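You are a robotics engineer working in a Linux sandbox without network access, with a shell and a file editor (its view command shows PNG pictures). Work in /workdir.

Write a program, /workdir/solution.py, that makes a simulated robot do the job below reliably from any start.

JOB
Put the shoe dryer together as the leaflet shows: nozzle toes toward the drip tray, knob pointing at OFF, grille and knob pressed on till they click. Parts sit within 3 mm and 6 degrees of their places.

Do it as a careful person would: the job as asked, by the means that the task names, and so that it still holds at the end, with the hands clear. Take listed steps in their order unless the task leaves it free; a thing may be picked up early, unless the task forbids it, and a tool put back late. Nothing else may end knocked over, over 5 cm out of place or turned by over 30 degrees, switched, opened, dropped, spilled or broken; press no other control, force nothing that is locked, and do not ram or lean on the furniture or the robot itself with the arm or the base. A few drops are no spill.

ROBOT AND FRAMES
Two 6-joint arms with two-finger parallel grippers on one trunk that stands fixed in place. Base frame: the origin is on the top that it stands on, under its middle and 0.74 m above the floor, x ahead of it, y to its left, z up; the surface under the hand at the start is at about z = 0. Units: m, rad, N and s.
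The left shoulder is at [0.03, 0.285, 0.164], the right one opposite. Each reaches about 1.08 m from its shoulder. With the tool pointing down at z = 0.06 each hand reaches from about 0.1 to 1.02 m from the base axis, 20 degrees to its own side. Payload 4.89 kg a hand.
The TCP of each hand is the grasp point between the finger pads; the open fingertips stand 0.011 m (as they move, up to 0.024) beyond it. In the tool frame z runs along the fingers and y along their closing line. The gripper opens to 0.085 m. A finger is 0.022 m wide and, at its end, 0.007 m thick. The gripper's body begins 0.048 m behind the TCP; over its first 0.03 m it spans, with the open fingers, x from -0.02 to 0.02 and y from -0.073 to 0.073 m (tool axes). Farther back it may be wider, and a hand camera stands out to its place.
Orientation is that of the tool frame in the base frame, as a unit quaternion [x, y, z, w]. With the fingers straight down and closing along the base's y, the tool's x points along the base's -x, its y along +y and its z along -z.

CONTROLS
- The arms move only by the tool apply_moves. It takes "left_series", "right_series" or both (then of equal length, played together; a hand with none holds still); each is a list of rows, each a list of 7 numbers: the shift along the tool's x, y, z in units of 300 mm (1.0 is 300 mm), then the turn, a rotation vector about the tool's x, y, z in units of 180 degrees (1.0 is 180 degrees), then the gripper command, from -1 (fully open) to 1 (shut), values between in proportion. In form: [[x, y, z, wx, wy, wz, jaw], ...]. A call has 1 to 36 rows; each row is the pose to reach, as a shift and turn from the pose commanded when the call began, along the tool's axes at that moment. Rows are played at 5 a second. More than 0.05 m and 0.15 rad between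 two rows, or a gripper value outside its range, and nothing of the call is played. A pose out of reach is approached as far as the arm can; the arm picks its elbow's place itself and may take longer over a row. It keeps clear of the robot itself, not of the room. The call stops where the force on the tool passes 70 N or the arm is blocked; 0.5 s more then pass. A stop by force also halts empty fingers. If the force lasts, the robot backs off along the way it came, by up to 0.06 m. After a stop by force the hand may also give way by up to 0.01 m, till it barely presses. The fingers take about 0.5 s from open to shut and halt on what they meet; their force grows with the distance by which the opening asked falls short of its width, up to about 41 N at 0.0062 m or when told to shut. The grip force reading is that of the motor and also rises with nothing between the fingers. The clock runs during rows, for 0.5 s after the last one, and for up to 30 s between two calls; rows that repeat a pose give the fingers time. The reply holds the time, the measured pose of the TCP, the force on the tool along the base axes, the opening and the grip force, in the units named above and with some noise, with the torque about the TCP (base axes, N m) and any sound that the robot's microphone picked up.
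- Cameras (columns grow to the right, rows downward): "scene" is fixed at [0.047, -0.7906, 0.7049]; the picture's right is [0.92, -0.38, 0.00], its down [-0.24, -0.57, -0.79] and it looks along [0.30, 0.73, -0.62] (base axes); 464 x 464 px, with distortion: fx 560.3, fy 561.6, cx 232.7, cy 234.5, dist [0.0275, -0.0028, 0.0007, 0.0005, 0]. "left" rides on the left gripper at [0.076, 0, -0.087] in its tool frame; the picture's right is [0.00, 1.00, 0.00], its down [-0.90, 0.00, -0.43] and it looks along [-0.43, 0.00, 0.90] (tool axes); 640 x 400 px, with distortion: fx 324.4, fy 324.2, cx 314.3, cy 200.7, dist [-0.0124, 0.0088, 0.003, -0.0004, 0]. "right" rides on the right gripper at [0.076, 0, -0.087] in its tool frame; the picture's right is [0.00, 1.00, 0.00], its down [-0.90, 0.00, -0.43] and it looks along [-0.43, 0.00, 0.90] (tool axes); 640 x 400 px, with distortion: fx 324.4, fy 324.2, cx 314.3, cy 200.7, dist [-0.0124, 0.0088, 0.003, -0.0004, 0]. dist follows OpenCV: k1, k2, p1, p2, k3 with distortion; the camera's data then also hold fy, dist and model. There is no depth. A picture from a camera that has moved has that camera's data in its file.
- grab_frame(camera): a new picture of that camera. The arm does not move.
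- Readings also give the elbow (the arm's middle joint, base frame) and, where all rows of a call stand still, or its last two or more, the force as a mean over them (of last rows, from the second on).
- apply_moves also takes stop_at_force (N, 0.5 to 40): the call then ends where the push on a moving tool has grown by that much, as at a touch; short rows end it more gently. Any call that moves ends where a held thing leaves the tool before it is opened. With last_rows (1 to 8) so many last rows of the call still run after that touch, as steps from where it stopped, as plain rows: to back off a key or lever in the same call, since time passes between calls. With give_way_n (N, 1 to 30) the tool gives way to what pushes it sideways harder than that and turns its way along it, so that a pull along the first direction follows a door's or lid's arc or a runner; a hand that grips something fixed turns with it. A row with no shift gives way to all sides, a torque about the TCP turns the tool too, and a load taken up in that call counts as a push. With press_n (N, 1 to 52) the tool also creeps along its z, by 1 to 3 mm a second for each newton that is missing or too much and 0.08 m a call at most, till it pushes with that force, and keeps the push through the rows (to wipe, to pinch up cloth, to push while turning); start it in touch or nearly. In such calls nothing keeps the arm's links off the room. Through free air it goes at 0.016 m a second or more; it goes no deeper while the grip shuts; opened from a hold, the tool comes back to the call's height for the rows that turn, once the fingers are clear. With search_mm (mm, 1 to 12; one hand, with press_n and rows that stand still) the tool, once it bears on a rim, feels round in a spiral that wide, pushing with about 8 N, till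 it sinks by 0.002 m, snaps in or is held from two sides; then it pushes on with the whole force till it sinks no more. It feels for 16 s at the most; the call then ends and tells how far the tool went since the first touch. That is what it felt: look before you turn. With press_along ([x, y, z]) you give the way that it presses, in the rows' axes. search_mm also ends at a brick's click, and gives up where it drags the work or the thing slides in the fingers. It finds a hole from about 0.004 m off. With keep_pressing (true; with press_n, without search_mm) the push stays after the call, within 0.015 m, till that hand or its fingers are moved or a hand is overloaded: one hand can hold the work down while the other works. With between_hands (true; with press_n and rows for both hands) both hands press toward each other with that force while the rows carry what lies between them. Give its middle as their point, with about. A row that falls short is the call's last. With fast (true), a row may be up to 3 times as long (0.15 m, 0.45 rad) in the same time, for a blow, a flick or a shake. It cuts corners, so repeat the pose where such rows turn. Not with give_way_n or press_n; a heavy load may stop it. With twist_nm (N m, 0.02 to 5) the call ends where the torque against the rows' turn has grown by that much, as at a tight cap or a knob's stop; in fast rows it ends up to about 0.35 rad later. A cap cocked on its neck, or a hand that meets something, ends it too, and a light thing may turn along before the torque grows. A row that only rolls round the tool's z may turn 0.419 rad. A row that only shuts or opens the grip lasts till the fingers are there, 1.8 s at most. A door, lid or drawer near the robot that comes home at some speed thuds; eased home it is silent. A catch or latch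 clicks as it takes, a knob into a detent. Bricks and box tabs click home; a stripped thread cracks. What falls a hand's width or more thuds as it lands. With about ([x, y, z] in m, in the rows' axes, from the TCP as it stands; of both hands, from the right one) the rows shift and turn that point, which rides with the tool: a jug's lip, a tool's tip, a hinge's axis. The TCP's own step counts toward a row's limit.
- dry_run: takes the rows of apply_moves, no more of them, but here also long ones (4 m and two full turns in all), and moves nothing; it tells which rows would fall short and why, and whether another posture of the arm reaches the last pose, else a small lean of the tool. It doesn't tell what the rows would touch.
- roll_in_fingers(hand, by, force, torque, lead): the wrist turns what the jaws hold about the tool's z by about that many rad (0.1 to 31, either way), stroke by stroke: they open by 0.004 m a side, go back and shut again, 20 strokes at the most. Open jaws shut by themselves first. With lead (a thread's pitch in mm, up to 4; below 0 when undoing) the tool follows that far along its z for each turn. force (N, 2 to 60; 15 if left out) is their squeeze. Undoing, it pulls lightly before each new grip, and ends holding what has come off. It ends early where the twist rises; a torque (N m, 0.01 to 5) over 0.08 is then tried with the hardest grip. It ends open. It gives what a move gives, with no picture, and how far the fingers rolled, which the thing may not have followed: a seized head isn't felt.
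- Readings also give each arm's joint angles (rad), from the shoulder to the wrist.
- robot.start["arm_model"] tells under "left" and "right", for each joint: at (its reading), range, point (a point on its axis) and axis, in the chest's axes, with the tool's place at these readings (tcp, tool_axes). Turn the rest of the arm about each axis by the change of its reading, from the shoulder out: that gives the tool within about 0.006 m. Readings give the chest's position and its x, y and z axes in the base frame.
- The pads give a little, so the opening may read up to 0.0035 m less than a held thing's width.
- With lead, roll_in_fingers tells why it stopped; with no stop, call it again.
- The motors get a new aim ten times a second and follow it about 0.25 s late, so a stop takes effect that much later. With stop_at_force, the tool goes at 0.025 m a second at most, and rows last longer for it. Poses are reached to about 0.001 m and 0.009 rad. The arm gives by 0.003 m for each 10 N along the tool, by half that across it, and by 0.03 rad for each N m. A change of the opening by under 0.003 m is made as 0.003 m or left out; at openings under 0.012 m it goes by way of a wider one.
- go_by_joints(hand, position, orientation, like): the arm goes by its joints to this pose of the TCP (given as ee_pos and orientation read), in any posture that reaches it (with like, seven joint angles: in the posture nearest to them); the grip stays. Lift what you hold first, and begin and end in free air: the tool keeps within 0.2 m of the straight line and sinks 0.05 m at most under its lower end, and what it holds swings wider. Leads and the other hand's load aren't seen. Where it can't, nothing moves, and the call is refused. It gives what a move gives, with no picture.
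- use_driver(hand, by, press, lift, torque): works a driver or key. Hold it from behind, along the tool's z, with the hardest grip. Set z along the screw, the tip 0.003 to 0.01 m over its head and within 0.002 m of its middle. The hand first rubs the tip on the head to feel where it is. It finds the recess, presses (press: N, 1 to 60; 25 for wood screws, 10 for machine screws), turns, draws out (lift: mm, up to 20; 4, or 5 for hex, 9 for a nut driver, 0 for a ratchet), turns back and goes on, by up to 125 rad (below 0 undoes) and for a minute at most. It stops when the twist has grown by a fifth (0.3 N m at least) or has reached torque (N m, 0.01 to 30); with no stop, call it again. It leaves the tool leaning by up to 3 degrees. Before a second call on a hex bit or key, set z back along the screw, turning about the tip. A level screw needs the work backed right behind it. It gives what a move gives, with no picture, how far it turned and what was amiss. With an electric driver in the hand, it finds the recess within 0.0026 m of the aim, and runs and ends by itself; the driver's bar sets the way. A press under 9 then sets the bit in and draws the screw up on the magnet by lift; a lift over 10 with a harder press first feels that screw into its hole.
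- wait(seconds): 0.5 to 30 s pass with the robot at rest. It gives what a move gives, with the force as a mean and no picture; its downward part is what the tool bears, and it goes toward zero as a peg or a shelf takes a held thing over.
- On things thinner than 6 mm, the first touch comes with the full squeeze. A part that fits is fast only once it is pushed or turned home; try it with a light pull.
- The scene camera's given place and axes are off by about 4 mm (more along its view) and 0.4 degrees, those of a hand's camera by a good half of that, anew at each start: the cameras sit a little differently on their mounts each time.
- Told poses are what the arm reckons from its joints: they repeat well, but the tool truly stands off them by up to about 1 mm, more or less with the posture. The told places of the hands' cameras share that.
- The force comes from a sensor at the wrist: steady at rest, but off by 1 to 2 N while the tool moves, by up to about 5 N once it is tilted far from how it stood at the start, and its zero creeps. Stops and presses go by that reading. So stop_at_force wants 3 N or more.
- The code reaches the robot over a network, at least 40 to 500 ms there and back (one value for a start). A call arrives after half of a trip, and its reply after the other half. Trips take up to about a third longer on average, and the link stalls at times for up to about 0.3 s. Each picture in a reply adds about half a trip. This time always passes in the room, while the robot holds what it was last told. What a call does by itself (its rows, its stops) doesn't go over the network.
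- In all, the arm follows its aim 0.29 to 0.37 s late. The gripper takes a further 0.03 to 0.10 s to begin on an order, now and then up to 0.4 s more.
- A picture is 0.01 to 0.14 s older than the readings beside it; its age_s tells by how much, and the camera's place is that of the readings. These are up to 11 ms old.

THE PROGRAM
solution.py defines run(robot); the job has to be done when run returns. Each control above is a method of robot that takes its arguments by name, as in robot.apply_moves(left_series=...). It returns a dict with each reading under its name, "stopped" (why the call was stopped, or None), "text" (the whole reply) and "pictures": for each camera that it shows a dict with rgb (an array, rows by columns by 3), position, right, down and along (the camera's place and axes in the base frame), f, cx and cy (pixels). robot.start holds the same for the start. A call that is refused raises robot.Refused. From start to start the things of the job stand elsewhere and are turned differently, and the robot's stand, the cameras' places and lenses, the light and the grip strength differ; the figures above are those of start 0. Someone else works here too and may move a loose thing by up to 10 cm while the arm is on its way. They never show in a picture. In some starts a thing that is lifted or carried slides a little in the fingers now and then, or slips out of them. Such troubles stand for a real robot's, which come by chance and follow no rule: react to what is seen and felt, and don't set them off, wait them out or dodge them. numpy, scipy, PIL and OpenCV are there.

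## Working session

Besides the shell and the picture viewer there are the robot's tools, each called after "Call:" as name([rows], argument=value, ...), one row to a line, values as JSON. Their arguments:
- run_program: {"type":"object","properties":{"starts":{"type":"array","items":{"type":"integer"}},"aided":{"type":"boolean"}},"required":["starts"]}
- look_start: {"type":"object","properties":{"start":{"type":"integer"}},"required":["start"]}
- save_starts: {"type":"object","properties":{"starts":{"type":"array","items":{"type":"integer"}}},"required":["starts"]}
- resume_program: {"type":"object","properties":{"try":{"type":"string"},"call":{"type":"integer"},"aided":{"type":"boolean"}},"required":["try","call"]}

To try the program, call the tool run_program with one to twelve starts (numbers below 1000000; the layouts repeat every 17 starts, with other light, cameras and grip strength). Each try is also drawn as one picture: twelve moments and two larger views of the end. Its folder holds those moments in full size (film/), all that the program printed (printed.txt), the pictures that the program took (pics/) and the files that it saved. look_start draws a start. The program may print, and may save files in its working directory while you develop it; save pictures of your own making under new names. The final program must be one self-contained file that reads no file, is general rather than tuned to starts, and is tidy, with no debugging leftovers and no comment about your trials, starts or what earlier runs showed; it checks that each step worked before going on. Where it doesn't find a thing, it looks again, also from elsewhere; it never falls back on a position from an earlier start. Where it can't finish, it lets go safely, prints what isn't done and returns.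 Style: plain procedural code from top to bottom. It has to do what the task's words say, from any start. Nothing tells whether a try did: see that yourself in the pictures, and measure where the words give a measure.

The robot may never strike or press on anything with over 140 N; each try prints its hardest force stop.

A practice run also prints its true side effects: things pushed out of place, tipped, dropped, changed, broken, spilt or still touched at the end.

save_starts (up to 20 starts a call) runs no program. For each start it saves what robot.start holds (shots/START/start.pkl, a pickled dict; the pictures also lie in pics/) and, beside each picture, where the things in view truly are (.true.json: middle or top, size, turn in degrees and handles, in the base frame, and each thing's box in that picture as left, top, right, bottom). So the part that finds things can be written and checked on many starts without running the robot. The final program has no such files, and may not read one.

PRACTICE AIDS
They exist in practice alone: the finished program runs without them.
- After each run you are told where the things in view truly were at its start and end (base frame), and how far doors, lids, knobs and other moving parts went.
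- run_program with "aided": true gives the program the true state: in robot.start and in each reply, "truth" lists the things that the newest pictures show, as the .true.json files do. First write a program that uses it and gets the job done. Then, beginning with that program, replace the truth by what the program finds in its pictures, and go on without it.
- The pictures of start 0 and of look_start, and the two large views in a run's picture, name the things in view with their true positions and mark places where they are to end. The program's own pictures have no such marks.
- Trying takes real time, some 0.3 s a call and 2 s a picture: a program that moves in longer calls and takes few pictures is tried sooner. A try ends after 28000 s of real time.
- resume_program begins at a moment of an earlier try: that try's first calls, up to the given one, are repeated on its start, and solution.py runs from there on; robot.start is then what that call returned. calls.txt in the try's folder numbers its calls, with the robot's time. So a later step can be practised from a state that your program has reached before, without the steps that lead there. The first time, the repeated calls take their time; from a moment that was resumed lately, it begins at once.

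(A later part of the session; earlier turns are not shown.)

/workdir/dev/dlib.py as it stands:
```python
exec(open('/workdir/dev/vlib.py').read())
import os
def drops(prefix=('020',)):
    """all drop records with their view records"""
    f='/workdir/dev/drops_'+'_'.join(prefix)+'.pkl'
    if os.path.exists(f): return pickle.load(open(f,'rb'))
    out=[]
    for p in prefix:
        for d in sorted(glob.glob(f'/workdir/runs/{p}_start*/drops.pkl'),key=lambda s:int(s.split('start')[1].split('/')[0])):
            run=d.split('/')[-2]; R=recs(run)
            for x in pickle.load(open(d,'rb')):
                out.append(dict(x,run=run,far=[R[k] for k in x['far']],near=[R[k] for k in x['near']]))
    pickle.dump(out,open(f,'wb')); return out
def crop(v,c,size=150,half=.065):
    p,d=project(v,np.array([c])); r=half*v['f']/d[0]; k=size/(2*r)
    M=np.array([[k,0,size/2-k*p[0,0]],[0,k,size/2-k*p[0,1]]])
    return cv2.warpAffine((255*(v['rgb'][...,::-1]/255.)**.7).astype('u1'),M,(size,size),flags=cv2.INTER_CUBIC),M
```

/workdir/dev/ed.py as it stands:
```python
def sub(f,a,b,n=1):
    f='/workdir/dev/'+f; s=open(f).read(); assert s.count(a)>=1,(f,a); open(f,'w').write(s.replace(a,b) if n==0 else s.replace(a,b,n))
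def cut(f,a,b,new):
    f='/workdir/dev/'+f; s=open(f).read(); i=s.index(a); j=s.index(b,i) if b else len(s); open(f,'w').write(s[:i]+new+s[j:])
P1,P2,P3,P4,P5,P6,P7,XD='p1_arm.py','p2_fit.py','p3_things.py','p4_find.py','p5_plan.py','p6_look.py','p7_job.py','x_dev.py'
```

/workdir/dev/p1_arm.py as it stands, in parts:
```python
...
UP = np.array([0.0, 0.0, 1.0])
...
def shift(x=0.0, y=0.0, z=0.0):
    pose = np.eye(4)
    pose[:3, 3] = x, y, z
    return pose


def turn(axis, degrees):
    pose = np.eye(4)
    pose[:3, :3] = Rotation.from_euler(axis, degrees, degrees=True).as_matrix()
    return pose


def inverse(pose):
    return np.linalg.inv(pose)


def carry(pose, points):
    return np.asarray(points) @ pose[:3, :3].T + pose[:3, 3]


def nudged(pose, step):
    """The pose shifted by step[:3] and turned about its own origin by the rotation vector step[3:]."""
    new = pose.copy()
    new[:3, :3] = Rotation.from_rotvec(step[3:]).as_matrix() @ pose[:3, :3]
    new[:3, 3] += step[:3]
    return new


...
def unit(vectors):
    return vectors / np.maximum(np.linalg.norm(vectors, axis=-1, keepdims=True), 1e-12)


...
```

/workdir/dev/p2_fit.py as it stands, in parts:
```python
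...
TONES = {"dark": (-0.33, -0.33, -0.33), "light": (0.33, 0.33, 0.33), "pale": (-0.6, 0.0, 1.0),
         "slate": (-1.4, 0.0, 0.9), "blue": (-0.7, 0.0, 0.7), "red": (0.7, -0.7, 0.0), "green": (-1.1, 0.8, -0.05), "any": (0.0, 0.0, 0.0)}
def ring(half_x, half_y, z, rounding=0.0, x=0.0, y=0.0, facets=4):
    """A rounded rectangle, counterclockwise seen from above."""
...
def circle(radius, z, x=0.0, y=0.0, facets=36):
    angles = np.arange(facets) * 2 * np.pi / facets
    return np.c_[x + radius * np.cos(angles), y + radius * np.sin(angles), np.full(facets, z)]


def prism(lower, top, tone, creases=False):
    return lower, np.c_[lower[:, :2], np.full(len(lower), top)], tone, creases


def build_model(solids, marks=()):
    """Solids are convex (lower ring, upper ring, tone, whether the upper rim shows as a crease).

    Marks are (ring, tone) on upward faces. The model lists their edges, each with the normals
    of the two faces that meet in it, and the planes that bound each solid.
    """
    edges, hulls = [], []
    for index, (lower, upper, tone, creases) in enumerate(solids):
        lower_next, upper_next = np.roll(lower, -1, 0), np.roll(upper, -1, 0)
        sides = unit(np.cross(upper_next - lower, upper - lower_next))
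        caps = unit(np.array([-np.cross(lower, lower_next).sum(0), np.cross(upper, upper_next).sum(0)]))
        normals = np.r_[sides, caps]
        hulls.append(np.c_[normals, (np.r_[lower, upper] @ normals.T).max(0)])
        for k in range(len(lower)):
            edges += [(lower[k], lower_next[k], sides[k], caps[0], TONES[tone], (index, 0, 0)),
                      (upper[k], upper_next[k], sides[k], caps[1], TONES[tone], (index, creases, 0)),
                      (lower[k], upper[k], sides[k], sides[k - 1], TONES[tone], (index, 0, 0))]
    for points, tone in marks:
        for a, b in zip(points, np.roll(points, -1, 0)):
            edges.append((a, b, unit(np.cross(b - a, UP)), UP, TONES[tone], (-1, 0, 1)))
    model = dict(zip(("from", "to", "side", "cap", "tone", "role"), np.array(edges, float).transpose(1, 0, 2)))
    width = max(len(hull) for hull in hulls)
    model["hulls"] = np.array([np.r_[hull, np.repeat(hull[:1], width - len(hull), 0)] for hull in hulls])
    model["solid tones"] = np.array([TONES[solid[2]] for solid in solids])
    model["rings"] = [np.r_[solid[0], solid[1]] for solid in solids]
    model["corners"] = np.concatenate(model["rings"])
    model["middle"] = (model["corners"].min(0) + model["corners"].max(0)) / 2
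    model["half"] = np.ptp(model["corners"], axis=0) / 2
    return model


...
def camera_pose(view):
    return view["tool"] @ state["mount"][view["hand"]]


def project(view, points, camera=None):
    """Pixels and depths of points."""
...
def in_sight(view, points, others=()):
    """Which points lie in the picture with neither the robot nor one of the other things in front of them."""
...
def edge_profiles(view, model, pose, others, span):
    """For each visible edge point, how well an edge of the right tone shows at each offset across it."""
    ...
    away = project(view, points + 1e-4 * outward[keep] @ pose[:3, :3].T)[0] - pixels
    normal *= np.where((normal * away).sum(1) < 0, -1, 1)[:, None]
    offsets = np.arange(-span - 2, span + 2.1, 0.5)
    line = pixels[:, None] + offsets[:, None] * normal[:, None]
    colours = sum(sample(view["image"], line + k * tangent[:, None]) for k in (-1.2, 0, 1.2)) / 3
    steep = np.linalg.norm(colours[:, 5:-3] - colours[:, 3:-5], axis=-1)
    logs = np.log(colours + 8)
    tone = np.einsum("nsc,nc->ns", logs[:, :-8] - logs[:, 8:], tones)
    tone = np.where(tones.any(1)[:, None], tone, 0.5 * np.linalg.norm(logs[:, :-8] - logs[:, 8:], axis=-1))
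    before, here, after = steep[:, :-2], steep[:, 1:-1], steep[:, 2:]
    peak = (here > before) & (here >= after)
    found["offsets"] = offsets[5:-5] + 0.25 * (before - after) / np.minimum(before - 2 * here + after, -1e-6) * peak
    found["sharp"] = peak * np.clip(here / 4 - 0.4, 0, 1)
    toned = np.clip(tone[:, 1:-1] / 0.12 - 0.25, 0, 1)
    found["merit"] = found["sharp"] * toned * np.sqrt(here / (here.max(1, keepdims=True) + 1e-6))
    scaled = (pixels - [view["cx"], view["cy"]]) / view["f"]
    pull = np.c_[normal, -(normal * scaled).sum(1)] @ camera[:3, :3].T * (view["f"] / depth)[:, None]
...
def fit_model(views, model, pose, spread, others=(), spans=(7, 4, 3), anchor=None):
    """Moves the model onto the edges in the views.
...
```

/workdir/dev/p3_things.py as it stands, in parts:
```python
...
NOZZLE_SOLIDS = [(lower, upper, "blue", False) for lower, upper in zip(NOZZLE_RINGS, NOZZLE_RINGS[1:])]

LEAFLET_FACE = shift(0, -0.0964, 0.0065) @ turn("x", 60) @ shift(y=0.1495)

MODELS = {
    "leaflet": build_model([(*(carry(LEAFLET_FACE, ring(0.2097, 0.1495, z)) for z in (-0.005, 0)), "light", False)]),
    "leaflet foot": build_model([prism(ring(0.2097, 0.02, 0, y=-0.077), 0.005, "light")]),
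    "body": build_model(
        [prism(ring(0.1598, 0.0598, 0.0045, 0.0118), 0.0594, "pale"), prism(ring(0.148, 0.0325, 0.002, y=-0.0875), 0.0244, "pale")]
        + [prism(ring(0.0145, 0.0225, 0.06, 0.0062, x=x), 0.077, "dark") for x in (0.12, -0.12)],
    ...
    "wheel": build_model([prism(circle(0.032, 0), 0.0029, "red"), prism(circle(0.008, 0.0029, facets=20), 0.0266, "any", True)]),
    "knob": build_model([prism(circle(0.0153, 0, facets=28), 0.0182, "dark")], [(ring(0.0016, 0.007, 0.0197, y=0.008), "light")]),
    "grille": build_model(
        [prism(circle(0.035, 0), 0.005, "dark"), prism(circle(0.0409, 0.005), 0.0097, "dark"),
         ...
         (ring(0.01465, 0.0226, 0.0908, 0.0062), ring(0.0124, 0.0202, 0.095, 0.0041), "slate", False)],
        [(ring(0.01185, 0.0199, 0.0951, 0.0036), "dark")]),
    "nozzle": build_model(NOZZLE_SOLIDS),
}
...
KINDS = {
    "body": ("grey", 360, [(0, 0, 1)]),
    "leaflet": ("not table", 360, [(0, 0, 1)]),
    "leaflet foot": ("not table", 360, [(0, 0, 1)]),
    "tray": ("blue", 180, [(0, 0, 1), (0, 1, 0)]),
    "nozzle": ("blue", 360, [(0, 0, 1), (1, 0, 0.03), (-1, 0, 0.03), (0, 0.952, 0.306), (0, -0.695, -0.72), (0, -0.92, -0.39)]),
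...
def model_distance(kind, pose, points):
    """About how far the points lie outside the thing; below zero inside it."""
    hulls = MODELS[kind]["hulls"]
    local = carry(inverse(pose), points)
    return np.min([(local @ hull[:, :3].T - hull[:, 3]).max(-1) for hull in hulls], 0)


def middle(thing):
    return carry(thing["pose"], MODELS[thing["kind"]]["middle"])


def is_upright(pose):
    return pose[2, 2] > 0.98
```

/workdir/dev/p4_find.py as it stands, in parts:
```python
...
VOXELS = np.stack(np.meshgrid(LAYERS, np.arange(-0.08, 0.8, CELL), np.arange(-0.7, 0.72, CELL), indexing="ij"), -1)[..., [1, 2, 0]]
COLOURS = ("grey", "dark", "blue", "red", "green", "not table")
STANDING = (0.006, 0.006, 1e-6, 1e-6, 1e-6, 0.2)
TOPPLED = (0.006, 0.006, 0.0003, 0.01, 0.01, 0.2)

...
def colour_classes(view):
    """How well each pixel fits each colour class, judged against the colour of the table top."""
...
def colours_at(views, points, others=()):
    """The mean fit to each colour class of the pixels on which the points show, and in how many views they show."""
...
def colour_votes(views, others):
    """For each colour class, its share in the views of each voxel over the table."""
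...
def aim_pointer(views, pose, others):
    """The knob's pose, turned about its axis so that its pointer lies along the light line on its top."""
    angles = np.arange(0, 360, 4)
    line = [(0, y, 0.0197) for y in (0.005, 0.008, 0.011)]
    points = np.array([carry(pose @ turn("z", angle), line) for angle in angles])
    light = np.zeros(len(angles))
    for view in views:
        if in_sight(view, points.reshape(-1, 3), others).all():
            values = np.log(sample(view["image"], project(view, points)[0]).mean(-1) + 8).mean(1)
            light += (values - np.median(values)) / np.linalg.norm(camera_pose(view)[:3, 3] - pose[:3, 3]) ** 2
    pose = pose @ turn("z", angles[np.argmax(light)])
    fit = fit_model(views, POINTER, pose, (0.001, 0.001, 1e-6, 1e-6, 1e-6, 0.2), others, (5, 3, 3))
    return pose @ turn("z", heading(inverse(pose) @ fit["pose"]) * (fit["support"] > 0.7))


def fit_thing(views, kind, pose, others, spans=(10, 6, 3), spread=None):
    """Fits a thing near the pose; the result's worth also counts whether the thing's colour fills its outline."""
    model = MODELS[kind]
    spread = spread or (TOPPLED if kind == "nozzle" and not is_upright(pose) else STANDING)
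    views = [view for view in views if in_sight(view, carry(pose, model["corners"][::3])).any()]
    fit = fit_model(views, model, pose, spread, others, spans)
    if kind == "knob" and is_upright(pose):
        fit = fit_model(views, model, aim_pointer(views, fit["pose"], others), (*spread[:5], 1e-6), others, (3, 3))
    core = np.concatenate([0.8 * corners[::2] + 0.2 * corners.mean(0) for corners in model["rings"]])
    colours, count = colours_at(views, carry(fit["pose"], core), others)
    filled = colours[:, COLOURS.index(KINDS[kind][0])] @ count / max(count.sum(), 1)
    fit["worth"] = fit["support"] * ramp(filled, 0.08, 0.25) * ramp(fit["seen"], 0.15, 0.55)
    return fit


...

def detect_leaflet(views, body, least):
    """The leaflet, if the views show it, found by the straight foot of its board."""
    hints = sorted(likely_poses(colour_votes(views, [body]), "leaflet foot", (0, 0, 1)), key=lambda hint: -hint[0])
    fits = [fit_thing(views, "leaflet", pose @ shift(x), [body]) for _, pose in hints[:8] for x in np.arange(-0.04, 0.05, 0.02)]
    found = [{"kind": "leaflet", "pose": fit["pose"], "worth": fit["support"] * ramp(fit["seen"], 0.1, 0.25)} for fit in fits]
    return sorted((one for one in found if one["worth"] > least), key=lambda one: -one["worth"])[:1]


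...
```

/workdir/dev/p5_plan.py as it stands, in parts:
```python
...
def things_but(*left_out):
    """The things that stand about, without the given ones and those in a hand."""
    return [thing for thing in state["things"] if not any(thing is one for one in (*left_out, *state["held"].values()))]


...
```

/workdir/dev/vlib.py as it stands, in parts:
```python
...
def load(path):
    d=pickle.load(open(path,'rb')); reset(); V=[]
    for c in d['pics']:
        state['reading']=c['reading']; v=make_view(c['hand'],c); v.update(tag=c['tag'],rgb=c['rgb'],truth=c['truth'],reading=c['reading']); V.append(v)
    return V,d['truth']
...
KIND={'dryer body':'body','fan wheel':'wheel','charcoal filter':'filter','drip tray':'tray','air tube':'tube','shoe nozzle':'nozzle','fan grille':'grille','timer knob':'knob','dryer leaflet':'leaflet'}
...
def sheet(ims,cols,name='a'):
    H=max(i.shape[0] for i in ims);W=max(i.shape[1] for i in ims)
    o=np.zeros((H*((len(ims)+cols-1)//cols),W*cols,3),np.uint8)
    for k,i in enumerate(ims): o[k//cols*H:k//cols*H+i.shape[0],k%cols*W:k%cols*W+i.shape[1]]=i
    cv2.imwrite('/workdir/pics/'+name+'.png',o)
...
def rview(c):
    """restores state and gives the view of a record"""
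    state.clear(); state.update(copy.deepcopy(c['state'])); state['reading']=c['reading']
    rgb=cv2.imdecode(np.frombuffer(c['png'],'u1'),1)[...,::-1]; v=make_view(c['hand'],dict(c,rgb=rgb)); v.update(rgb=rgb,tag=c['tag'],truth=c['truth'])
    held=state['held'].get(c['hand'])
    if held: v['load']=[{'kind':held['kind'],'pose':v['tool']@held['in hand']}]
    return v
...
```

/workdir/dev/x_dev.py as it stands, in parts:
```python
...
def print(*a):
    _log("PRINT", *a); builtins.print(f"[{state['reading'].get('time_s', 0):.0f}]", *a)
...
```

View /workdir/pics/a.png

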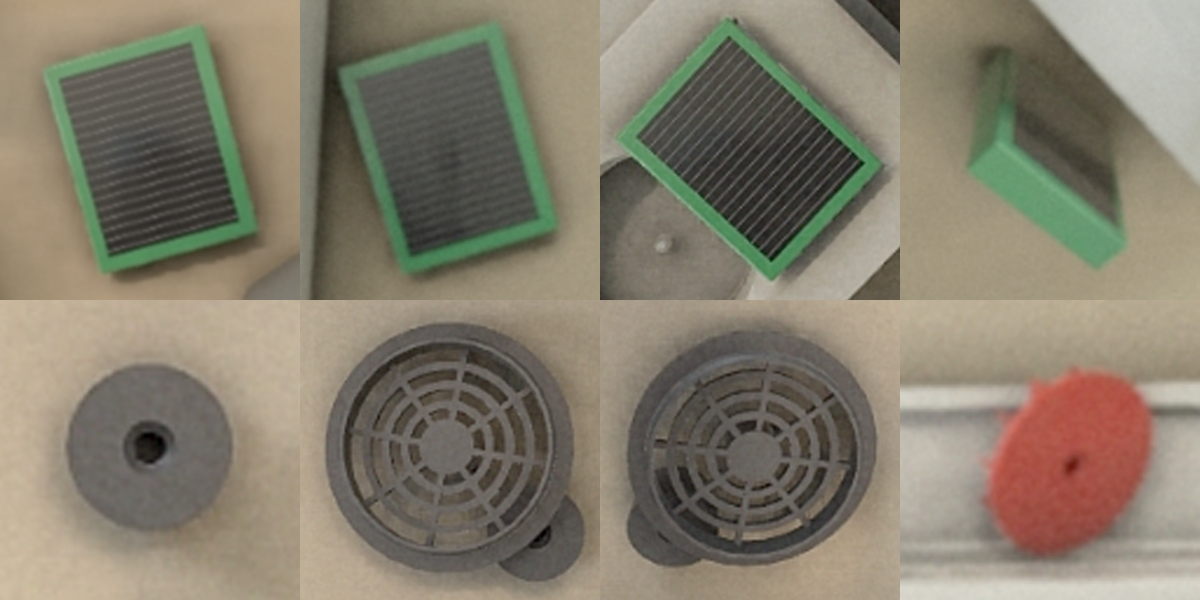

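```bash
cd /workdir; export OMP_NUM_THREADS=1 OPENBLAS_NUM_THREADS=1; cat > dev/e.py <<'E'
exec(open('/workdir/dev/ed.py').read())
sub('p2_fit.py','''    Marks are (ring, tone) on upward faces. The model lists their edges, each with the normals
    of the two faces that meet in it, and the planes that bound each solid.''','''    Marks are (ring, tone), counterclockwise as they are seen. The model lists all edges, each with
    the normals of the two faces that meet in it, and the planes that bound each solid.''')
sub('p2_fit.py','''        for a, b in zip(points, np.roll(points, -1, 0)):
            edges.append((a, b, unit(np.cross(b - a, UP)), UP, TONES[tone], (-1, 0, 1)))''','''        face = unit(np.cross(points, np.roll(points, -1, 0)).sum(0))
        for a, b in zip(points, np.roll(points, -1, 0)):
            edges.append((a, b, unit(np.cross(b - a, face)), face, TONES[tone], (-1, 0, 1)))''')
sub(P3,'''    "knob": build_model([prism(circle(0.0153, 0, facets=28), 0.0182, "dark")], [(ring(0.0016, 0.007, 0.0197, y=0.008), "light")]),''',
'''    "knob": build_model([prism(circle(0.0153, 0, facets=28), 0.0182, "dark")],
                        [(ring(0.0016, 0.007, 0.0197, y=0.008), "light"), (circle(0.0032, -0.0001, facets=12)[::-1], "dark")]),''')
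sub(P4,'''        if in_sight(view, points.reshape(-1, 3), others).all():''','''        if in_sight(view, points.reshape(-1, 3), others).all() and unit(carry(inverse(pose), camera_pose(view)[:3, 3]))[2] > 0.2:''')
sub(P4,'''    if kind == "knob" and is_upright(pose):
        fit = fit_model(views, model, aim_pointer(views, fit["pose"], others), (*spread[:5], 1e-6), others, (3, 3))''',
'''    if kind == "knob" and pose[2, 2] > -0.6:
        fit = fit_model(views, model, aim_pointer(views, fit["pose"], others), (*spread[:5], 1e-6), others, (3, 3))''')
sub(P4,'''def detect_leaflet(''','''def tumbled_hints(views, kind, spots, others, most):
    """Poses in any attitude in which the thing's colour fills its shape and ends around it, climbed to from the spots."""
    model, random = MODELS[kind], np.random.default_rng(0)
    cloud = random.uniform(-1, 1, (4000, 3)) * (model["half"] + 0.013)
    distance = model_distance(kind, shift(*-model["middle"]), cloud)
    probes = np.r_[cloud[distance < 0.001][:60], cloud[(distance > 0.004) & (distance < 0.013)][:90]]

    def score(turns, places):
        points = probes @ np.swapaxes(turns.as_matrix(), 1, 2) + places[:, None]
        colours = colours_at(views, points.reshape(-1, 3), others)[0][:, COLOURS.index(KINDS[kind][0])].reshape(len(places), -1)
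        return (colours * (points[..., 2] > -0.002))[:, :60].mean(1) - 0.7 * colours[:, 60:].mean(1)

    def leaders(count, crowd):
        """The best poses, but only so many at one place, and no two alike."""
        chosen, axes = [], turns.as_matrix()
        for k in np.argsort(-scores):
            gaps = np.linalg.norm(places[chosen] - places[k], axis=1)
            along, aside = axes[chosen, :, 2] @ axes[k, :, 2], axes[chosen, :, 0] @ axes[k, :, 0]
            alike = (along > 0.94) & ({0: 1, 180: np.abs(aside), 360: aside}[KINDS[kind][1]] > 0.9) & (gaps < 0.01)
            if len(chosen) < count and (gaps < 0.035).sum() < crowd and not alike.any():
                chosen.append(k)
        return chosen

    places = spots[random.integers(len(spots), size=1500)]
    turns = Rotation.from_quat(random.normal(size=(len(places), 4)))
    scores = score(turns, places)
    for count, step, rounds in ((360, 1.0, 6), (150, 0.6, 14), (60, 0.3, 25)):
        chosen = leaders(count, count // 3)
        turns, places, scores = turns[chosen], places[chosen], scores[chosen]
        for _ in range(rounds):
            jog = step * random.normal(size=(len(places), 6)) * random.choice([0.4, 1.0], (len(places), 1))
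            new_turns = Rotation.from_rotvec(0.3 * jog[:, 3:]) * turns
            new_places = places + turns.apply(jog[:, :3] * (0.005 + 0.2 * model["half"]))
            new_scores = score(new_turns, new_places)
            better = new_scores > scores
            turns = Rotation.from_quat(np.where(better[:, None], new_turns.as_quat(), turns.as_quat()))
            places, scores = np.where(better[:, None], new_places, places), np.maximum(new_scores, scores)
    return [(scores[k], nudged(shift(*places[k]), np.r_[0, 0, 0, turns[k].as_rotvec()]) @ shift(*-model["middle"])) for k in leaders(most, 8)]


def detect_leaflet(''')
E
python3 dev/e.py; cat > dev/t_tumble.py <<'E'
exec(open('/workdir/dev/dlib.py').read())
D=drops()
FREE=(0.006,0.006,0.006,0.25,0.25,0.25)
def err(kind,pose,t):
    return np.linalg.norm(carry(pose,MODELS[kind]['middle'])-t['centre'])*1000, np.degrees(np.arccos(np.clip(pose[2,2],-1,1)))
sel=[int(a) for a in sys.argv[2:]] or range(int(sys.argv[1]),len(D),2)
for i in sel:
    d=D[i]; k=d['kind']; V=[rview(r) for r in d['far']]; t=d['truth']; known=things_but(); t0=time.time()
    votes=colour_votes(V,known)[KINDS[k][0]]
    from scipy.ndimage import gaussian_filter
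    b=gaussian_filter(votes,(0.6,1.6,1.6))-0.7*gaussian_filter(votes,(0,6,6))
    b=b*(np.linalg.norm(VOXELS[...,:2]-d['spot'][:2],axis=-1)<.35)
    idx=np.argsort(-b.ravel())[:3000]; spots=VOXELS.reshape(-1,3)[idx]; 
    near=(np.linalg.norm(spots-t['centre'],axis=1)<.025).mean()
    H=tumbled_hints(V,k,spots,known,24); t1=time.time()
    F=[fit_thing(V,k,p,known,(10,6,3),FREE) for s,p in H]
    j=int(np.argmax([f['worth'] for f in F])); e=err(k,F[j]['pose'],t)
    rank=[n for n,(s,p) in enumerate(H) if err(k,p,t)[0]<20]
    ok=e[0]<5 and (abs(e[1]-t['tilt'])<9 or k=='filter' and abs(180-e[1]-t['tilt'])<9)
    print(i,k,t['tilt'],'OK' if ok else 'BAD',f"e{e[0]:.0f} t{e[1]:.0f} w{F[j]['worth']:.2f} j{j} s{H[j][0]:.2f} near{near:.2f} rank{rank[:1]} {t1-t0:.0f}+{time.time()-t1:.0f}s",flush=True)
E
(timeout 560 python3 dev/t_tumble.py 0 > /tmp/a.txt 2>&1 & timeout 560 python3 dev/t_tumble.py 1 > /tmp/b.txt 2>&1; wait); cat /tmp/a.txt /tmp/b.txt | grep -c OK;  cat /tmp/a.txt /tmp/b.txt | sort -n | grep -v OK
```

```text
43
3 tube 90 BAD e8 t92 w0.83 j16 s0.63 near0.07 rank[3] 3+0s
5 nozzle 88 BAD e309 t122 w0.71 j1 s0.74 near0.07 rank[] 4+0s
7 tube 73 BAD e177 t91 w0.69 j6 s0.60 near0.03 rank[8] 5+0s
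9 tube 0 BAD e143 t64 w0.45 j5 s0.56 near0.00 rank[8] 5+0s
10 nozzle 136 BAD e175 t81 w0.75 j22 s0.68 near0.05 rank[] 4+1s
11 nozzle 0 BAD e156 t77 w0.76 j6 s0.72 near0.00 rank[] 5+1s
12 knob 180 BAD e3 t168 w0.88 j4 s0.73 near0.03 rank[0] 2+0s
13 grille 0 BAD e10 t179 w0.86 j7 s0.57 near0.04 rank[0] 4+0s
16 tube 0 BAD e162 t136 w0.50 j7 s0.61 near0.04 rank[6] 4+0s
17 tube 90 BAD e320 t118 w0.67 j7 s0.66 near0.07 rank[] 3+0s
18 tube 76 BAD e298 t92 w0.86 j8 s0.67 near0.04 rank[22] 4+0s
19 tube 90 BAD e325 t117 w0.57 j10 s0.61 near0.06 rank[] 2+0s
22 filter 0 BAD e6 t169 w0.74 j11 s0.43 near0.03 rank[11] 5+0s
23 knob 0 BAD e3 t28 w0.87 j8 s0.67 near0.05 rank[0] 4+0s
24 grille 0 BAD e9 t179 w1.00 j7 s0.58 near0.03 rank[4] 3+0s
25 tray 0 BAD e6 t1 w0.92 j9 s0.54 near0.08 rank[0] 1+0s
26 tray 0 BAD e1 t158 w0.95 j7 s0.57 near0.07 rank[0] 3+0s
27 tube 0 BAD e262 t128 w0.59 j14 s0.61 near0.01 rank[11] 4+0s
28 tube 0 BAD e79 t164 w0.59 j11 s0.62 near0.01 rank[9] 3+0s
30 nozzle 136 BAD e11 t106 w0.71 j3 s0.69 near0.06 rank[0] 1+0s
31 nozzle 114 BAD e8 t85 w0.75 j19 s0.60 near0.05 rank[19] 3+0s
33 wheel 0 BAD e20 t135 w0.48 j6 s0.56 near0.04 rank[] 3+0s
34 knob 180 BAD e4 t122 w0.82 j4 s0.74 near0.04 rank[0] 3+0s
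35 grille 169 BAD e9 t13 w0.83 j21 s0.54 near0.08 rank[21] 2+0s
39 tube 0 BAD e319 t37 w0.67 j13 s0.62 near0.01 rank[1] 3+0s
42 nozzle 136 BAD e11 t129 w0.64 j2 s0.65 near0.03 rank[2] 2+0s
43 nozzle 123 BAD e4 t64 w0.62 j4 s0.71 near0.04 rank[0] 3+0s
44 tube 90 BAD e320 t161 w0.67 j0 s0.71 near0.08 rank[9] 4+0s
45 tube 90 BAD e345 t152 w0.79 j0 s0.68 near0.08 rank[19] 5+0s
47 tube 59 BAD e171 t90 w0.85 j5 s0.59 near0.02 rank[12] 6+0s
49 nozzle 88 BAD e338 t116 w0.77 j3 s0.71 near0.07 rank[] 3+1s
50 nozzle 136 BAD e211 t71 w0.71 j3 s0.71 near0.06 rank[] 5+1s
51 filter 90 BAD e2 t117 w0.85 j4 s0.35 near0.05 rank[8] 2+0s
52 filter 90 BAD e25 t146 w0.68 j1 s0.37 near0.05 rank[14] 4+0s
57 grille 16 BAD e10 t163 w0.84 j0 s0.70 near0.04 rank[0] 3+0s
58 tube 0 BAD e340 t156 w0.73 j20 s0.58 near0.01 rank[13] 4+0s
59 tube 90 BAD e201 t175 w0.59 j3 s0.66 near0.03 rank[1] 3+0s
61 nozzle 0 BAD e87 t96 w0.63 j10 s0.59 near0.02 rank[] 4+0s
63 tube 90 BAD e313 t23 w0.81 j13 s0.62 near0.06 rank[0] 4+0s
64 tube 0 BAD e259 t139 w0.58 j5 s0.60 near0.05 rank[23] 3+0s
65 nozzle 136 BAD e182 t139 w0.70 j1 s0.73 near0.01 rank[] 5+1s
66 nozzle 88 BAD e156 t126 w0.76 j19 s0.68 near0.08 rank[] 6+1s
68 tube 90 BAD e430 t2 w0.67 j16 s0.52 near0.08 rank[20] 3+0s
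70 tube 118 BAD e218 t87 w0.75 j19 s0.58 near0.04 rank[1] 4+0s
71 tube 90 BAD e22 t105 w0.84 j15 s0.67 near0.06 rank[9] 3+0s
74 nozzle 88 BAD e245 t74 w0.77 j15 s0.62 near0.07 rank[3] 4+0s
75 tube 90 BAD e236 t145 w0.62 j5 s0.63 near0.08 rank[3] 4+0s
78 tube 0 BAD e159 t90 w0.71 j11 s0.63 near0.04 rank[7] 3+0s
79 nozzle 0 BAD e176 t120 w0.78 j1 s0.75 near0.05 rank[] 4+1s
80 nozzle 88 BAD e194 t133 w0.72 j16 s0.70 near0.07 rank[13] 5+1s
82 knob 0 BAD e5 t106 w0.64 j19 s0.63 near0.05 rank[12] 3+1s
83 knob 0 BAD e169 t83 w0.73 j21 s0.63 near0.04 rank[0] 3+1s
86 tray 0 BAD e2 t177 w0.95 j4 s0.57 near0.08 rank[0] 2+0s
88 tube 0 BAD e135 t159 w0.58 j2 s0.71 near0.01 rank[17] 4+0s
90 tube 90 BAD e243 t154 w0.67 j2 s0.69 near0.08 rank[21] 3+0s
92 nozzle 0 BAD e301 t102 w0.59 j22 s0.61 near0.01 rank[0] 3+0s
93 filter 90 BAD e23 t156 w0.57 j6 s0.35 near0.03 rank[17] 4+0s
95 knob 0 BAD e2 t17 w0.80 j4 s0.66 near0.06 rank[0] 4+0s
96 tray 0 BAD e3 t178 w0.94 j0 s0.60 near0.08 rank[4] 1+0s
99 tube 92 BAD e369 t173 w0.84 j22 s0.57 near0.02 rank[] 3+0s
101 tube 0 BAD e298 t94 w0.59 j6 s0.64 near0.00 rank[] 3+0s
103 nozzle 119 BAD e271 t38 w0.59 j6 s0.71 near0.04 rank[1] 4+0s
```

```bash
cd /workdir; export OMP_NUM_THREADS=1 OPENBLAS_NUM_THREADS=1; cat > dev/t2.py <<'E'
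exec(open('/workdir/dev/dlib.py').read())
D=drops(); ims=[]
for i in [9,18,27,47,88,56]:
    d=D[i]; v=rview(d['far'][1]); c=colour_classes(v)[...,1].astype('f4')
    a=(255*(v['rgb'][...,::-1]/255.)**.7).astype('u1').copy(); b=np.repeat((255*c).astype('u1')[...,None],3,2); b[np.isfinite(v['cover'])]=(90,0,0)
    p=project(v,np.array([d['truth']['centre']]))[0][0].astype(int); cv2.circle(b,tuple(map(int,p)),40,(0,0,255),1)
    ims+=[cv2.resize(x[:330,70:570],None,fx=.64,fy=.64,interpolation=cv2.INTER_AREA) for x in(a,b)]
sheet(ims,4)
E
python3 dev/t2.py
```

```text
(no output)
```

View /workdir/pics/a.png

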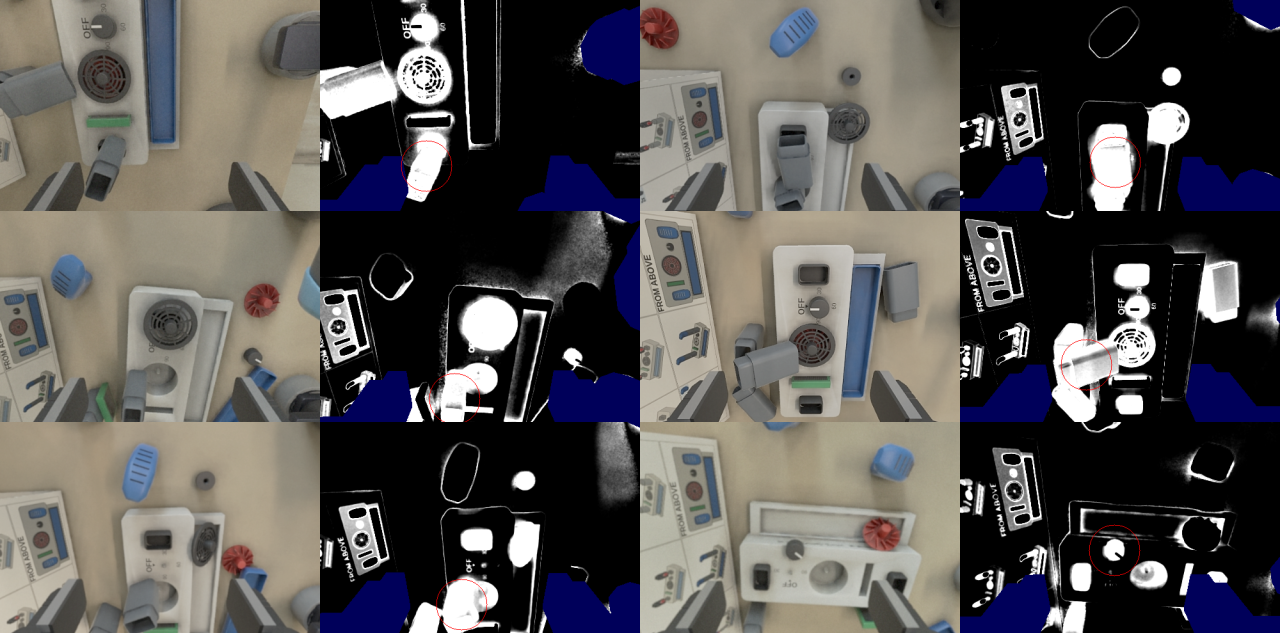

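```bash
cd /workdir; export OMP_NUM_THREADS=1 OPENBLAS_NUM_THREADS=1; cat > dev/t_gt.py <<'E'
exec(open('/workdir/dev/dlib.py').read())
P=tuple(sys.argv[2:]) or ('020',)
D=drops(P); out={}
for i in range(int(sys.argv[1]),len(D),2):
    d=D[i]; k=d['kind']; V=[rview(r) for r in d['near']+d['far']][:4]; t=d['truth']; known=things_but(); m=MODELS[k]
    F=[]
    tilts=[t['tilt']]
    for az in range(0,360,30) if 0<t['tilt']<180 else [0]:
        for spin in range(0,KINDS[k][1] or 1,30):
            p=shift(*t['centre'])@turn('z',az)@turn('y',t['tilt'])@turn('z',spin)@shift(*-m['middle'])
            F.append(fit_thing(V,k,p,known,(16,8,4,3),(.002,.002,.002,.2,.2,.2)))
    def sc(f):
        p=f['pose']; return f['support']-20*max(np.linalg.norm(carry(p,m['middle'])-t['centre'])-.002,0)-.03*max(abs(np.degrees(np.arccos(np.clip(p[2,2],-1,1)))-t['tilt'])-3,0)
    f=max(F,key=sc); out[i]=f['pose']
    if sc(f)<.75: print(i,k,t['tilt'],f"sc {sc(f):.2f} sup {f['support']:.2f} seen {f['seen']:.2f} e{np.linalg.norm(carry(f['pose'],m['middle'])-t['centre'])*1000:.1f}",flush=True)
pickle.dump(out,open(f'/workdir/dev/gt_{"_".join(P)}_{sys.argv[1]}.pkl','wb'))
E
(timeout 570 python3 dev/t_gt.py 0 > /tmp/a.txt 2>&1 & timeout 570 python3 dev/t_gt.py 1 > /tmp/b.txt 2>&1; wait); cat /tmp/a.txt /tmp/b.txt | sort -n | tail -40
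```

```text
3 tube 90 sc 0.68 sup 0.68 seen 1.00 e1.0
7 tube 73 sc 0.67 sup 0.67 seen 1.00 e0.7
17 tube 90 sc 0.57 sup 0.57 seen 1.00 e0.8
18 tube 76 sc 0.64 sup 0.64 seen 1.00 e0.5
28 tube 0 sc 0.74 sup 0.74 seen 1.00 e0.8
33 wheel 0 sc 0.00 sup 0.00 seen 0.00 e0.0
47 tube 59 sc 0.67 sup 0.67 seen 1.00 e0.8
59 tube 90 sc 0.37 sup 0.45 seen 0.80 e6.0
60 tube 0 sc 0.74 sup 0.74 seen 1.00 e0.8
63 tube 90 sc 0.72 sup 0.72 seen 1.00 e1.0
64 tube 0 sc 0.71 sup 0.71 seen 1.00 e1.0
70 tube 118 sc 0.55 sup 0.56 seen 1.00 e2.4
88 tube 0 sc 0.71 sup 0.71 seen 1.00 e0.8
99 tube 92 sc 0.66 sup 0.66 seen 1.00 e1.2
101 tube 0 sc 0.63 sup 0.63 seen 1.00 e1.0
```

```bash
cd /workdir; export OMP_NUM_THREADS=1 OPENBLAS_NUM_THREADS=1; cat >> dev/dlib.py <<'E'
def gts(prefix=('020',)):
    g={}
    for k in (0,1): g.update(pickle.load(open(f'/workdir/dev/gt_{"_".join(prefix)}_{k}.pkl','rb')))
    return g
def over(v,kind,pose,others=(),size=200,half=.075):
    im,M=crop(v,carry(pose,MODELS[kind]['middle']),size,half); f=edge_profiles(v,MODELS[kind],pose,others,3)
    if f:
        good=((np.abs(f['offsets'])<1.3)&(f['merit']>.25)).any(1)
        for p,g in zip(f['pixels']@M[:,:2].T+M[:,2],good): cv2.circle(im,tuple(map(int,np.round(p*16))),14,(0,255,0) if g else (0,0,255),-1,cv2.LINE_AA,4)
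    return im
E
cat > dev/t2.py <<'E'
exec(open('/workdir/dev/dlib.py').read())
D=drops(); G=gts(); ims=[]
for i in [3,7,17,18,47,63,70,99]:
    d=D[i]
    for r in d['near'][:2]: ims.append(over(rview(r),d['kind'],G[i],things_but(),260))
sheet(ims,4)
E
python3 dev/t2.py
```

```text
(no output)
```

View /workdir/pics/a.png

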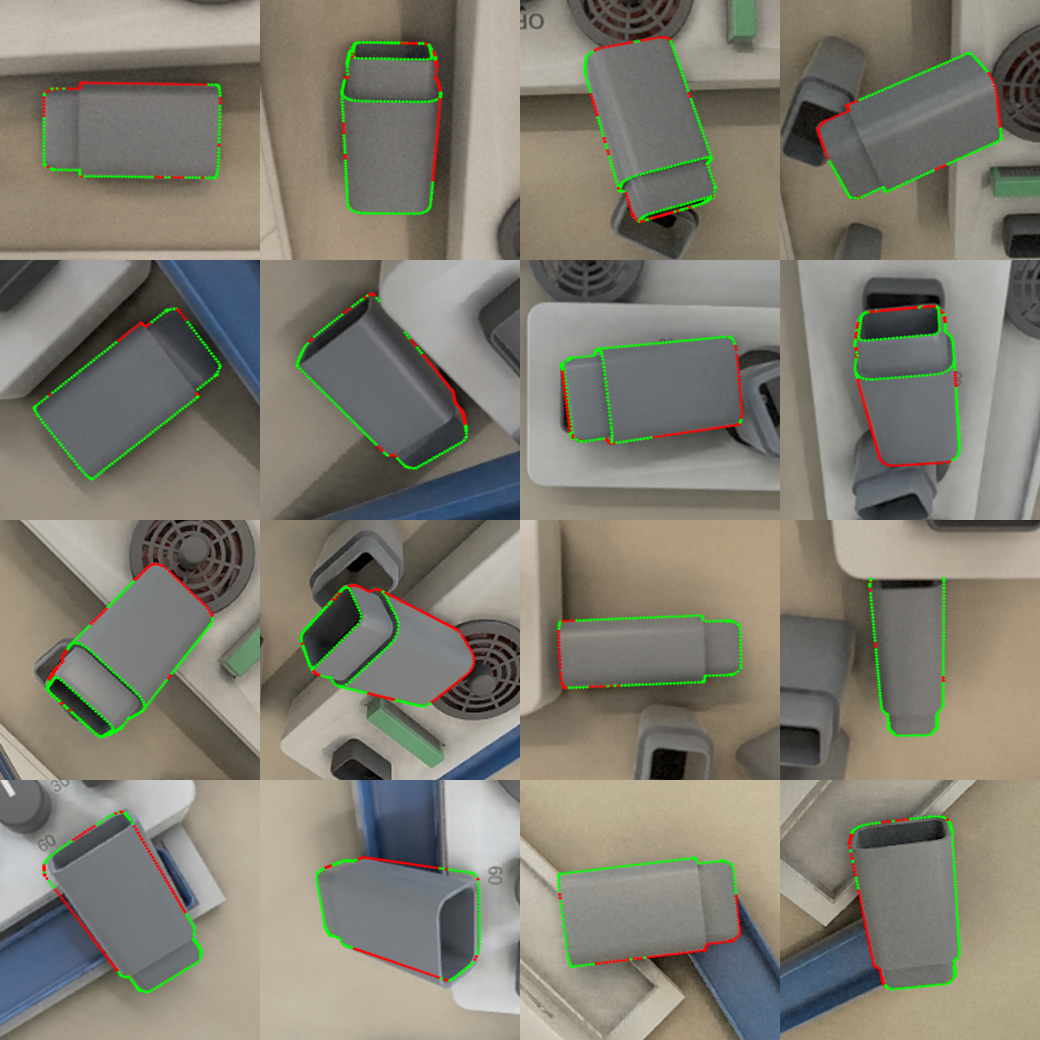

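```bash
cd /workdir; export OMP_NUM_THREADS=1 OPENBLAS_NUM_THREADS=1; cat > dev/e.py <<'E'
exec(open('/workdir/dev/ed.py').read())
sub('p2_fit.py','''    tone = np.where(tones.any(1)[:, None], tone, 0.5 * np.linalg.norm(logs[:, :-8] - logs[:, 8:], axis=-1))''',
'''    any_tone = np.where(tones.any(1), model.get("any tone", 0.0), 0.5)
    tone = np.maximum(tone, any_tone[:, None] * np.linalg.norm(logs[:, :-8] - logs[:, 8:], axis=-1))''')
sub('p2_fit.py','''    model["corners"] = np.concatenate(model["rings"])''','''    model["dark patches"] = ([corners for corners, solid in zip(model["rings"], solids) if solid[2] == "dark"]
                             + [points for points, tone in marks if tone == "dark"])
    model["corners"] = np.concatenate(model["rings"])''')
sub(P3,'''        [(ring(0.01185, 0.0199, 0.0951, 0.0036), "dark")]),
    "nozzle": build_model(NOZZLE_SOLIDS),''','''        [(ring(0.01185, 0.0199, 0.0951, 0.0036), "dark"), (SOCKET, "dark")]),
    "nozzle": build_model(NOZZLE_SOLIDS, [(SOCKET, "dark")]),''')
sub(P3,'''LEAFLET_FACE =''','''SOCKET = ring(0.0153, 0.0233, -0.0001, 0.007)[::-1]
LEAFLET_FACE =''')
sub(P3,'''def is_upright(pose):
    return pose[2, 2] > 0.98''','''def is_upright(pose):
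    return pose[2, 2] > 0.98


def stands_on_table(pose):
    return pose[2, 2] > 0.9995 and abs(pose[2, 3]) < 0.002''')
sub(P4,'''TOPPLED = (0.006, 0.006, 0.0003, 0.01, 0.01, 0.2)''','''LYING = (0.006, 0.006, 0.0003, 0.01, 0.01, 0.2)
FREE = (0.006, 0.006, 0.006, 0.25, 0.25, 0.25)''')
sub(P4,'''    model = MODELS[kind]
    spread = spread or (TOPPLED if kind == "nozzle" and not is_upright(pose) else STANDING)
''','''    spread = spread or (STANDING if stands_on_table(pose) else LYING)
    model = {**MODELS[kind], "any tone": 0.5 * (spread in (LYING, FREE))}
''')
cut(P4,'def tumbled_hints(','def detect_leaflet(','''def discounted(view, kind, known):
    """The view, with little weight left to the pixels that owe the colour of this kind to one of the known things."""
    colour, classes = KINDS[kind][0], colour_classes(view).copy()
    mask = np.zeros(classes.shape[:2], np.uint8)
    for thing in known:
        model = MODELS[thing["kind"]]
        alike = KINDS[thing["kind"]][0] in (colour, "not table")
        for patch in model["rings"] if alike else model["dark patches"] if kind == "filter" or colour == "dark" else ():
            pixels, depths = project(view, carry(thing["pose"], patch))
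            if depths.min() > 0.02:
                cv2.fillConvexPoly(mask, cv2.convexHull(np.round(pixels).astype(np.int32)), 1)
    classes[cv2.dilate(mask, np.ones((7, 7), np.uint8)) > 0] *= 0.3
    return dict(view, classes=classes)


def tumbled_hints(views, kind, spots, others):
    """Poses in any attitude in which the thing's colour fills its shape and ends around it, climbed to from the spots."""
    model, random = MODELS[kind], np.random.default_rng(len(views))
    cloud = random.uniform(-1, 1, (4000, 3)) * (model["half"] + 0.013)
    distance = model_distance(kind, shift(*-model["middle"]), cloud)
    probes = np.r_[cloud[distance < 0.001][:60], cloud[(distance > 0.004) & (distance < 0.013)][:90]]

    def score(turns, places):
        points = probes @ np.swapaxes(turns, 1, 2) + places[:, None]
        colours = colours_at(views, points.reshape(-1, 3), others)[0][:, COLOURS.index(KINDS[kind][0])].reshape(len(places), -1)
        return (colours * (points[..., 2] > -0.002))[:, :60].mean(1) - 0.7 * colours[:, 60:].mean(1)

    places = spots[random.integers(len(spots), size=1500)]
    turns = Rotation.from_quat(random.normal(size=(len(places), 4))).as_matrix()
    scores = score(turns, places)
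    for count, step, rounds in ((360, 1.0, 6), (150, 0.6, 14), (60, 0.3, 25), (24, 0, 0)):
        chosen = []
        for k in np.argsort(-scores):
            gaps = np.linalg.norm(places[chosen] - places[k], axis=1)
            along, aside = turns[chosen, :, 2] @ turns[k, :, 2], turns[chosen, :, 0] @ turns[k, :, 0]
            alike = (gaps < 0.01) & (along > 0.94) & ((np.abs(aside) > 0.9) | (KINDS[kind][1] == 0))
            if len(chosen) < count and (gaps < 0.035).sum() < count / 2 and not alike.any():
                chosen.append(k)
        turns, places, scores = turns[chosen], places[chosen], scores[chosen]
        for _ in range(rounds):
            jog = step * random.normal(size=(len(places), 6)) * random.choice([0.4, 1.0], (len(places), 1))
            new_turns = Rotation.from_rotvec(0.3 * jog[:, 3:]).as_matrix() @ turns
            new_places = places + np.einsum("nij,nj->ni", turns, jog[:, :3] * (0.005 + 0.2 * model["half"]))
            new_scores = score(new_turns, new_places)
            better = new_scores > scores
            turns[better], places[better], scores[better] = new_turns[better], new_places[better], new_scores[better]
    poses = np.tile(np.eye(4), (len(places), 1, 1))
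    poses[:, :3, :3], poses[:, :3, 3] = turns, places - turns @ model["middle"]
    return poses[scores > 0.1]


def fit_tumbled(views, kind, starts, others):
    """The best fit in any attitude, from the starts and from the best of these turned every way about its middle."""
    centre = shift(*MODELS[kind]["middle"])
    fits = [fit_thing(views, kind, start, others, (12, 6, 3), FREE) for start in starts]
    for _ in range(2):
        best = max(fits, key=lambda fit: fit["worth"])["pose"] @ centre
        ways = [turn(axis, angle) @ turn("z", spin) for axis, angle in (("x", 0), ("x", 180), ("x", 45), ("x", -45), ("y", 45),
                                                                          ("y", -45), ("x", 90), ("x", -90), ("y", 90), ("y", -90))
                for spin in range(0, KINDS[kind][1] or 1, 45 if angle in (0, 180) else 90)]
        fits += [fit_thing(views, kind, best @ way @ inverse(centre), others, (16, 10, 6, 3), FREE) for way in ways]
    return max(fits, key=lambda fit: fit["worth"])


''')
E
python3 dev/e.py; cat > dev/t_tumble.py <<'E'
exec(open('/workdir/dev/dlib.py').read())
from scipy.ndimage import gaussian_filter
D=drops(); G=gts()
def err(kind,pose,t):
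    return np.linalg.norm(carry(pose,MODELS[kind]['middle'])-t['centre'])*1000, np.degrees(np.arccos(np.clip(pose[2,2],-1,1)))
def known_for(i):
    known=things_but(); d=D[i]
    for j in range(i):
        if D[j]['run']==d['run']:
            t={'kind':D[j]['kind'],'pose':G[j]}
            there=any(KIND.get(x['name'])==t['kind'] and np.linalg.norm(middle(t)-x['centre'])<.01 for r in d['far']+d['near'] for x in r['truth'])
            if there and np.linalg.norm(middle(t)-d['truth']['centre'])>.01 and not any(np.linalg.norm(middle(t)-middle(x))<.012 for x in known): known.append(t)
    return known
def isok(k,pose,t):
    e=err(k,pose,t); return e[0]<4 and (abs(e[1]-t['tilt'])<7 or k=='filter' and abs(180-e[1]-t['tilt'])<7)
if __name__=='__main__':
  sel=[int(a) for a in sys.argv[2:]] or range(int(sys.argv[1]),len(D),2)
  for i in sel:
    d=D[i]; k=d['kind']; N=[rview(r) for r in d['near']]; V=[rview(r) for r in d['far']]; t=d['truth']; known=known_for(i); t0=time.time()
    V=[discounted(v,k,known) for v in V]; N=[discounted(v,k,known) for v in N]
    votes=colour_votes(V,known)[KINDS[k][0]]
    b=gaussian_filter(votes,(0.6,1.6,1.6))-0.7*gaussian_filter(votes,(0,6,6))
    b=b*(np.linalg.norm(VOXELS[...,:2]-d['spot'][:2],axis=-1)<.35)
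    idx=np.argsort(-b.ravel())[:1500]; spots=VOXELS.reshape(-1,3)[idx]
    H=tumbled_hints(V,k,spots,known)
    F=[fit_thing(V,k,p,known,(12,6,3),FREE) for p in H]
    if not F: print(i,k,'BAD none'); continue
    f=max(F,key=lambda f:f['worth']); e=err(k,f['pose'],t); s=f"far e{e[0]:.0f} w{f['worth']:.2f}"; t1=time.time()
    c=carry(f['pose'],MODELS[k]['middle']) if e[0]<40 else np.array(t['centre'])+[.01,.01,.01]
    W=N+V[:3-len(N)]
    H=tumbled_hints(W,k,c+np.random.default_rng(0).normal(size=(200,3))*.008,known)
    f=fit_tumbled(W,k,[f['pose'],*H],known); e2=err(k,f['pose'],t)
    print(i,k,t['tilt'],'OK' if isok(k,f['pose'],t) and e[0]<40 else 'BAD',s,f"near e{e2[0]:.1f} t{e2[1]:.0f} w{f['worth']:.2f} {t1-t0:.0f}+{time.time()-t1:.0f}s",flush=True)
E
(timeout 575 python3 dev/t_tumble.py 0 > /tmp/a.txt 2>&1 & timeout 575 python3 dev/t_tumble.py 1 > /tmp/b.txt 2>&1; wait); cat /tmp/a.txt /tmp/b.txt | grep -c OK;  cat /tmp/a.txt /tmp/b.txt | sort -n | grep -v OK; grep -h OK /tmp/[ab].txt | awk '{print $7,$11}' | sort | head -8 | tr '\n' ';'; grep -h OK /tmp/[ab].txt | awk '{print $11}' | sort | head -8 | tr '\n' ';'
```

```text
84
9 tube 0 BAD far e41 w0.35 near e0.7 t0 w0.93 3+6s
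12 knob 180 BAD far e3 w0.99 near e2.2 t169 w0.83 1+2s
13 grille 0 BAD far e9 w0.96 near e9.3 t179 w0.92 4+5s
16 tube 0 BAD far e245 w0.49 near e17.5 t27 w0.49 4+6s
17 tube 90 BAD far e48 w0.49 near e0.7 t90 w0.92 4+4s
24 grille 0 BAD far e26 w0.48 near e32.1 t151 w0.61 4+4s
25 tray 0 BAD far e5 w0.94 near e1.4 t180 w0.95 2+3s
26 tray 0 BAD far e1 w0.91 near e1.4 t179 w0.95 3+4s
28 tube 0 BAD far e40 w0.44 near e10.9 t18 w0.53 4+6s
33 wheel 0 BAD far e17 w0.72 near e14.1 t169 w0.65 5+4s
34 knob 180 BAD far e4 w0.85 near e2.3 t171 w0.87 3+2s
43 nozzle 123 BAD far e10 w0.70 near e5.3 t79 w0.70 4+7s
57 grille 16 BAD far e124 w0.56 near e0.9 t16 w0.87 5+5s
61 nozzle 0 BAD far e90 w0.70 near e0.6 t1 w0.96 4+12s
65 nozzle 136 BAD far e73 w0.73 near e1.2 t137 w0.93 3+5s
87 tray 3 BAD far e3 w0.98 near e1.9 t125 w0.87 4+5s
88 tube 0 BAD far e15 w0.41 near e6.4 t10 w0.55 4+6s
97 tray 0 BAD far e3 w0.97 near e1.2 t179 w0.94 2+3s
98 tray 0 BAD far e2 w0.95 near e1.5 t179 w0.97 3+3s
101 tube 0 BAD far e38 w0.49 near e56.2 t115 w0.57 6+6s
104 nozzle 68 BAD far e111 w0.92 near e1.2 t69 w0.93 5+8s
w0.38 w0.52;w0.44 w0.93;w0.51 w0.78;w0.54 w0.99;w0.58 w0.94;w0.60 w0.93;w0.60 w0.93;w0.61 w0.89;w0.52;w0.77;w0.78;w0.83;w0.84;w0.86;w0.87;w0.88;
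```

```bash
cd /workdir; export OMP_NUM_THREADS=1 OPENBLAS_NUM_THREADS=1; cat > dev/t2.py <<'E'
exec(open('/workdir/dev/t_tumble.py').read().split("if __name__")[0])
ims=[]
for i in [16,24,28,88,101,43]:
    d=D[i]; N=[rview(r) for r in d['near']]; known=known_for(i); k=d['kind']; N=[discounted(v,k,known) for v in N]
    f=fit_thing(N,k,G[i],known,(6,3),FREE); print(i,k,round(f['support'],2),round(f['worth'],2),round(f['seen'],2),np.round(err(k,f['pose'],d['truth']),1))
    for v in N[:3]: ims.append(over(v,k,f['pose'],known,200))
sheet(ims,6)
E
python3 dev/t2.py
```

```text
16 tube 0.93 0.93 1.0 [0.6 0.1]
24 grille 0.89 0.89 1.0 [0.6 0.2]
28 tube 0.89 0.89 1.0 [0.8 0.1]
88 tube 0.87 0.87 1.0 [1.  0.1]
101 tube 0.95 0.95 1.0 [1.  0.2]
43 nozzle 0.95 0.95 1.0 [  0.2 123. ]
```

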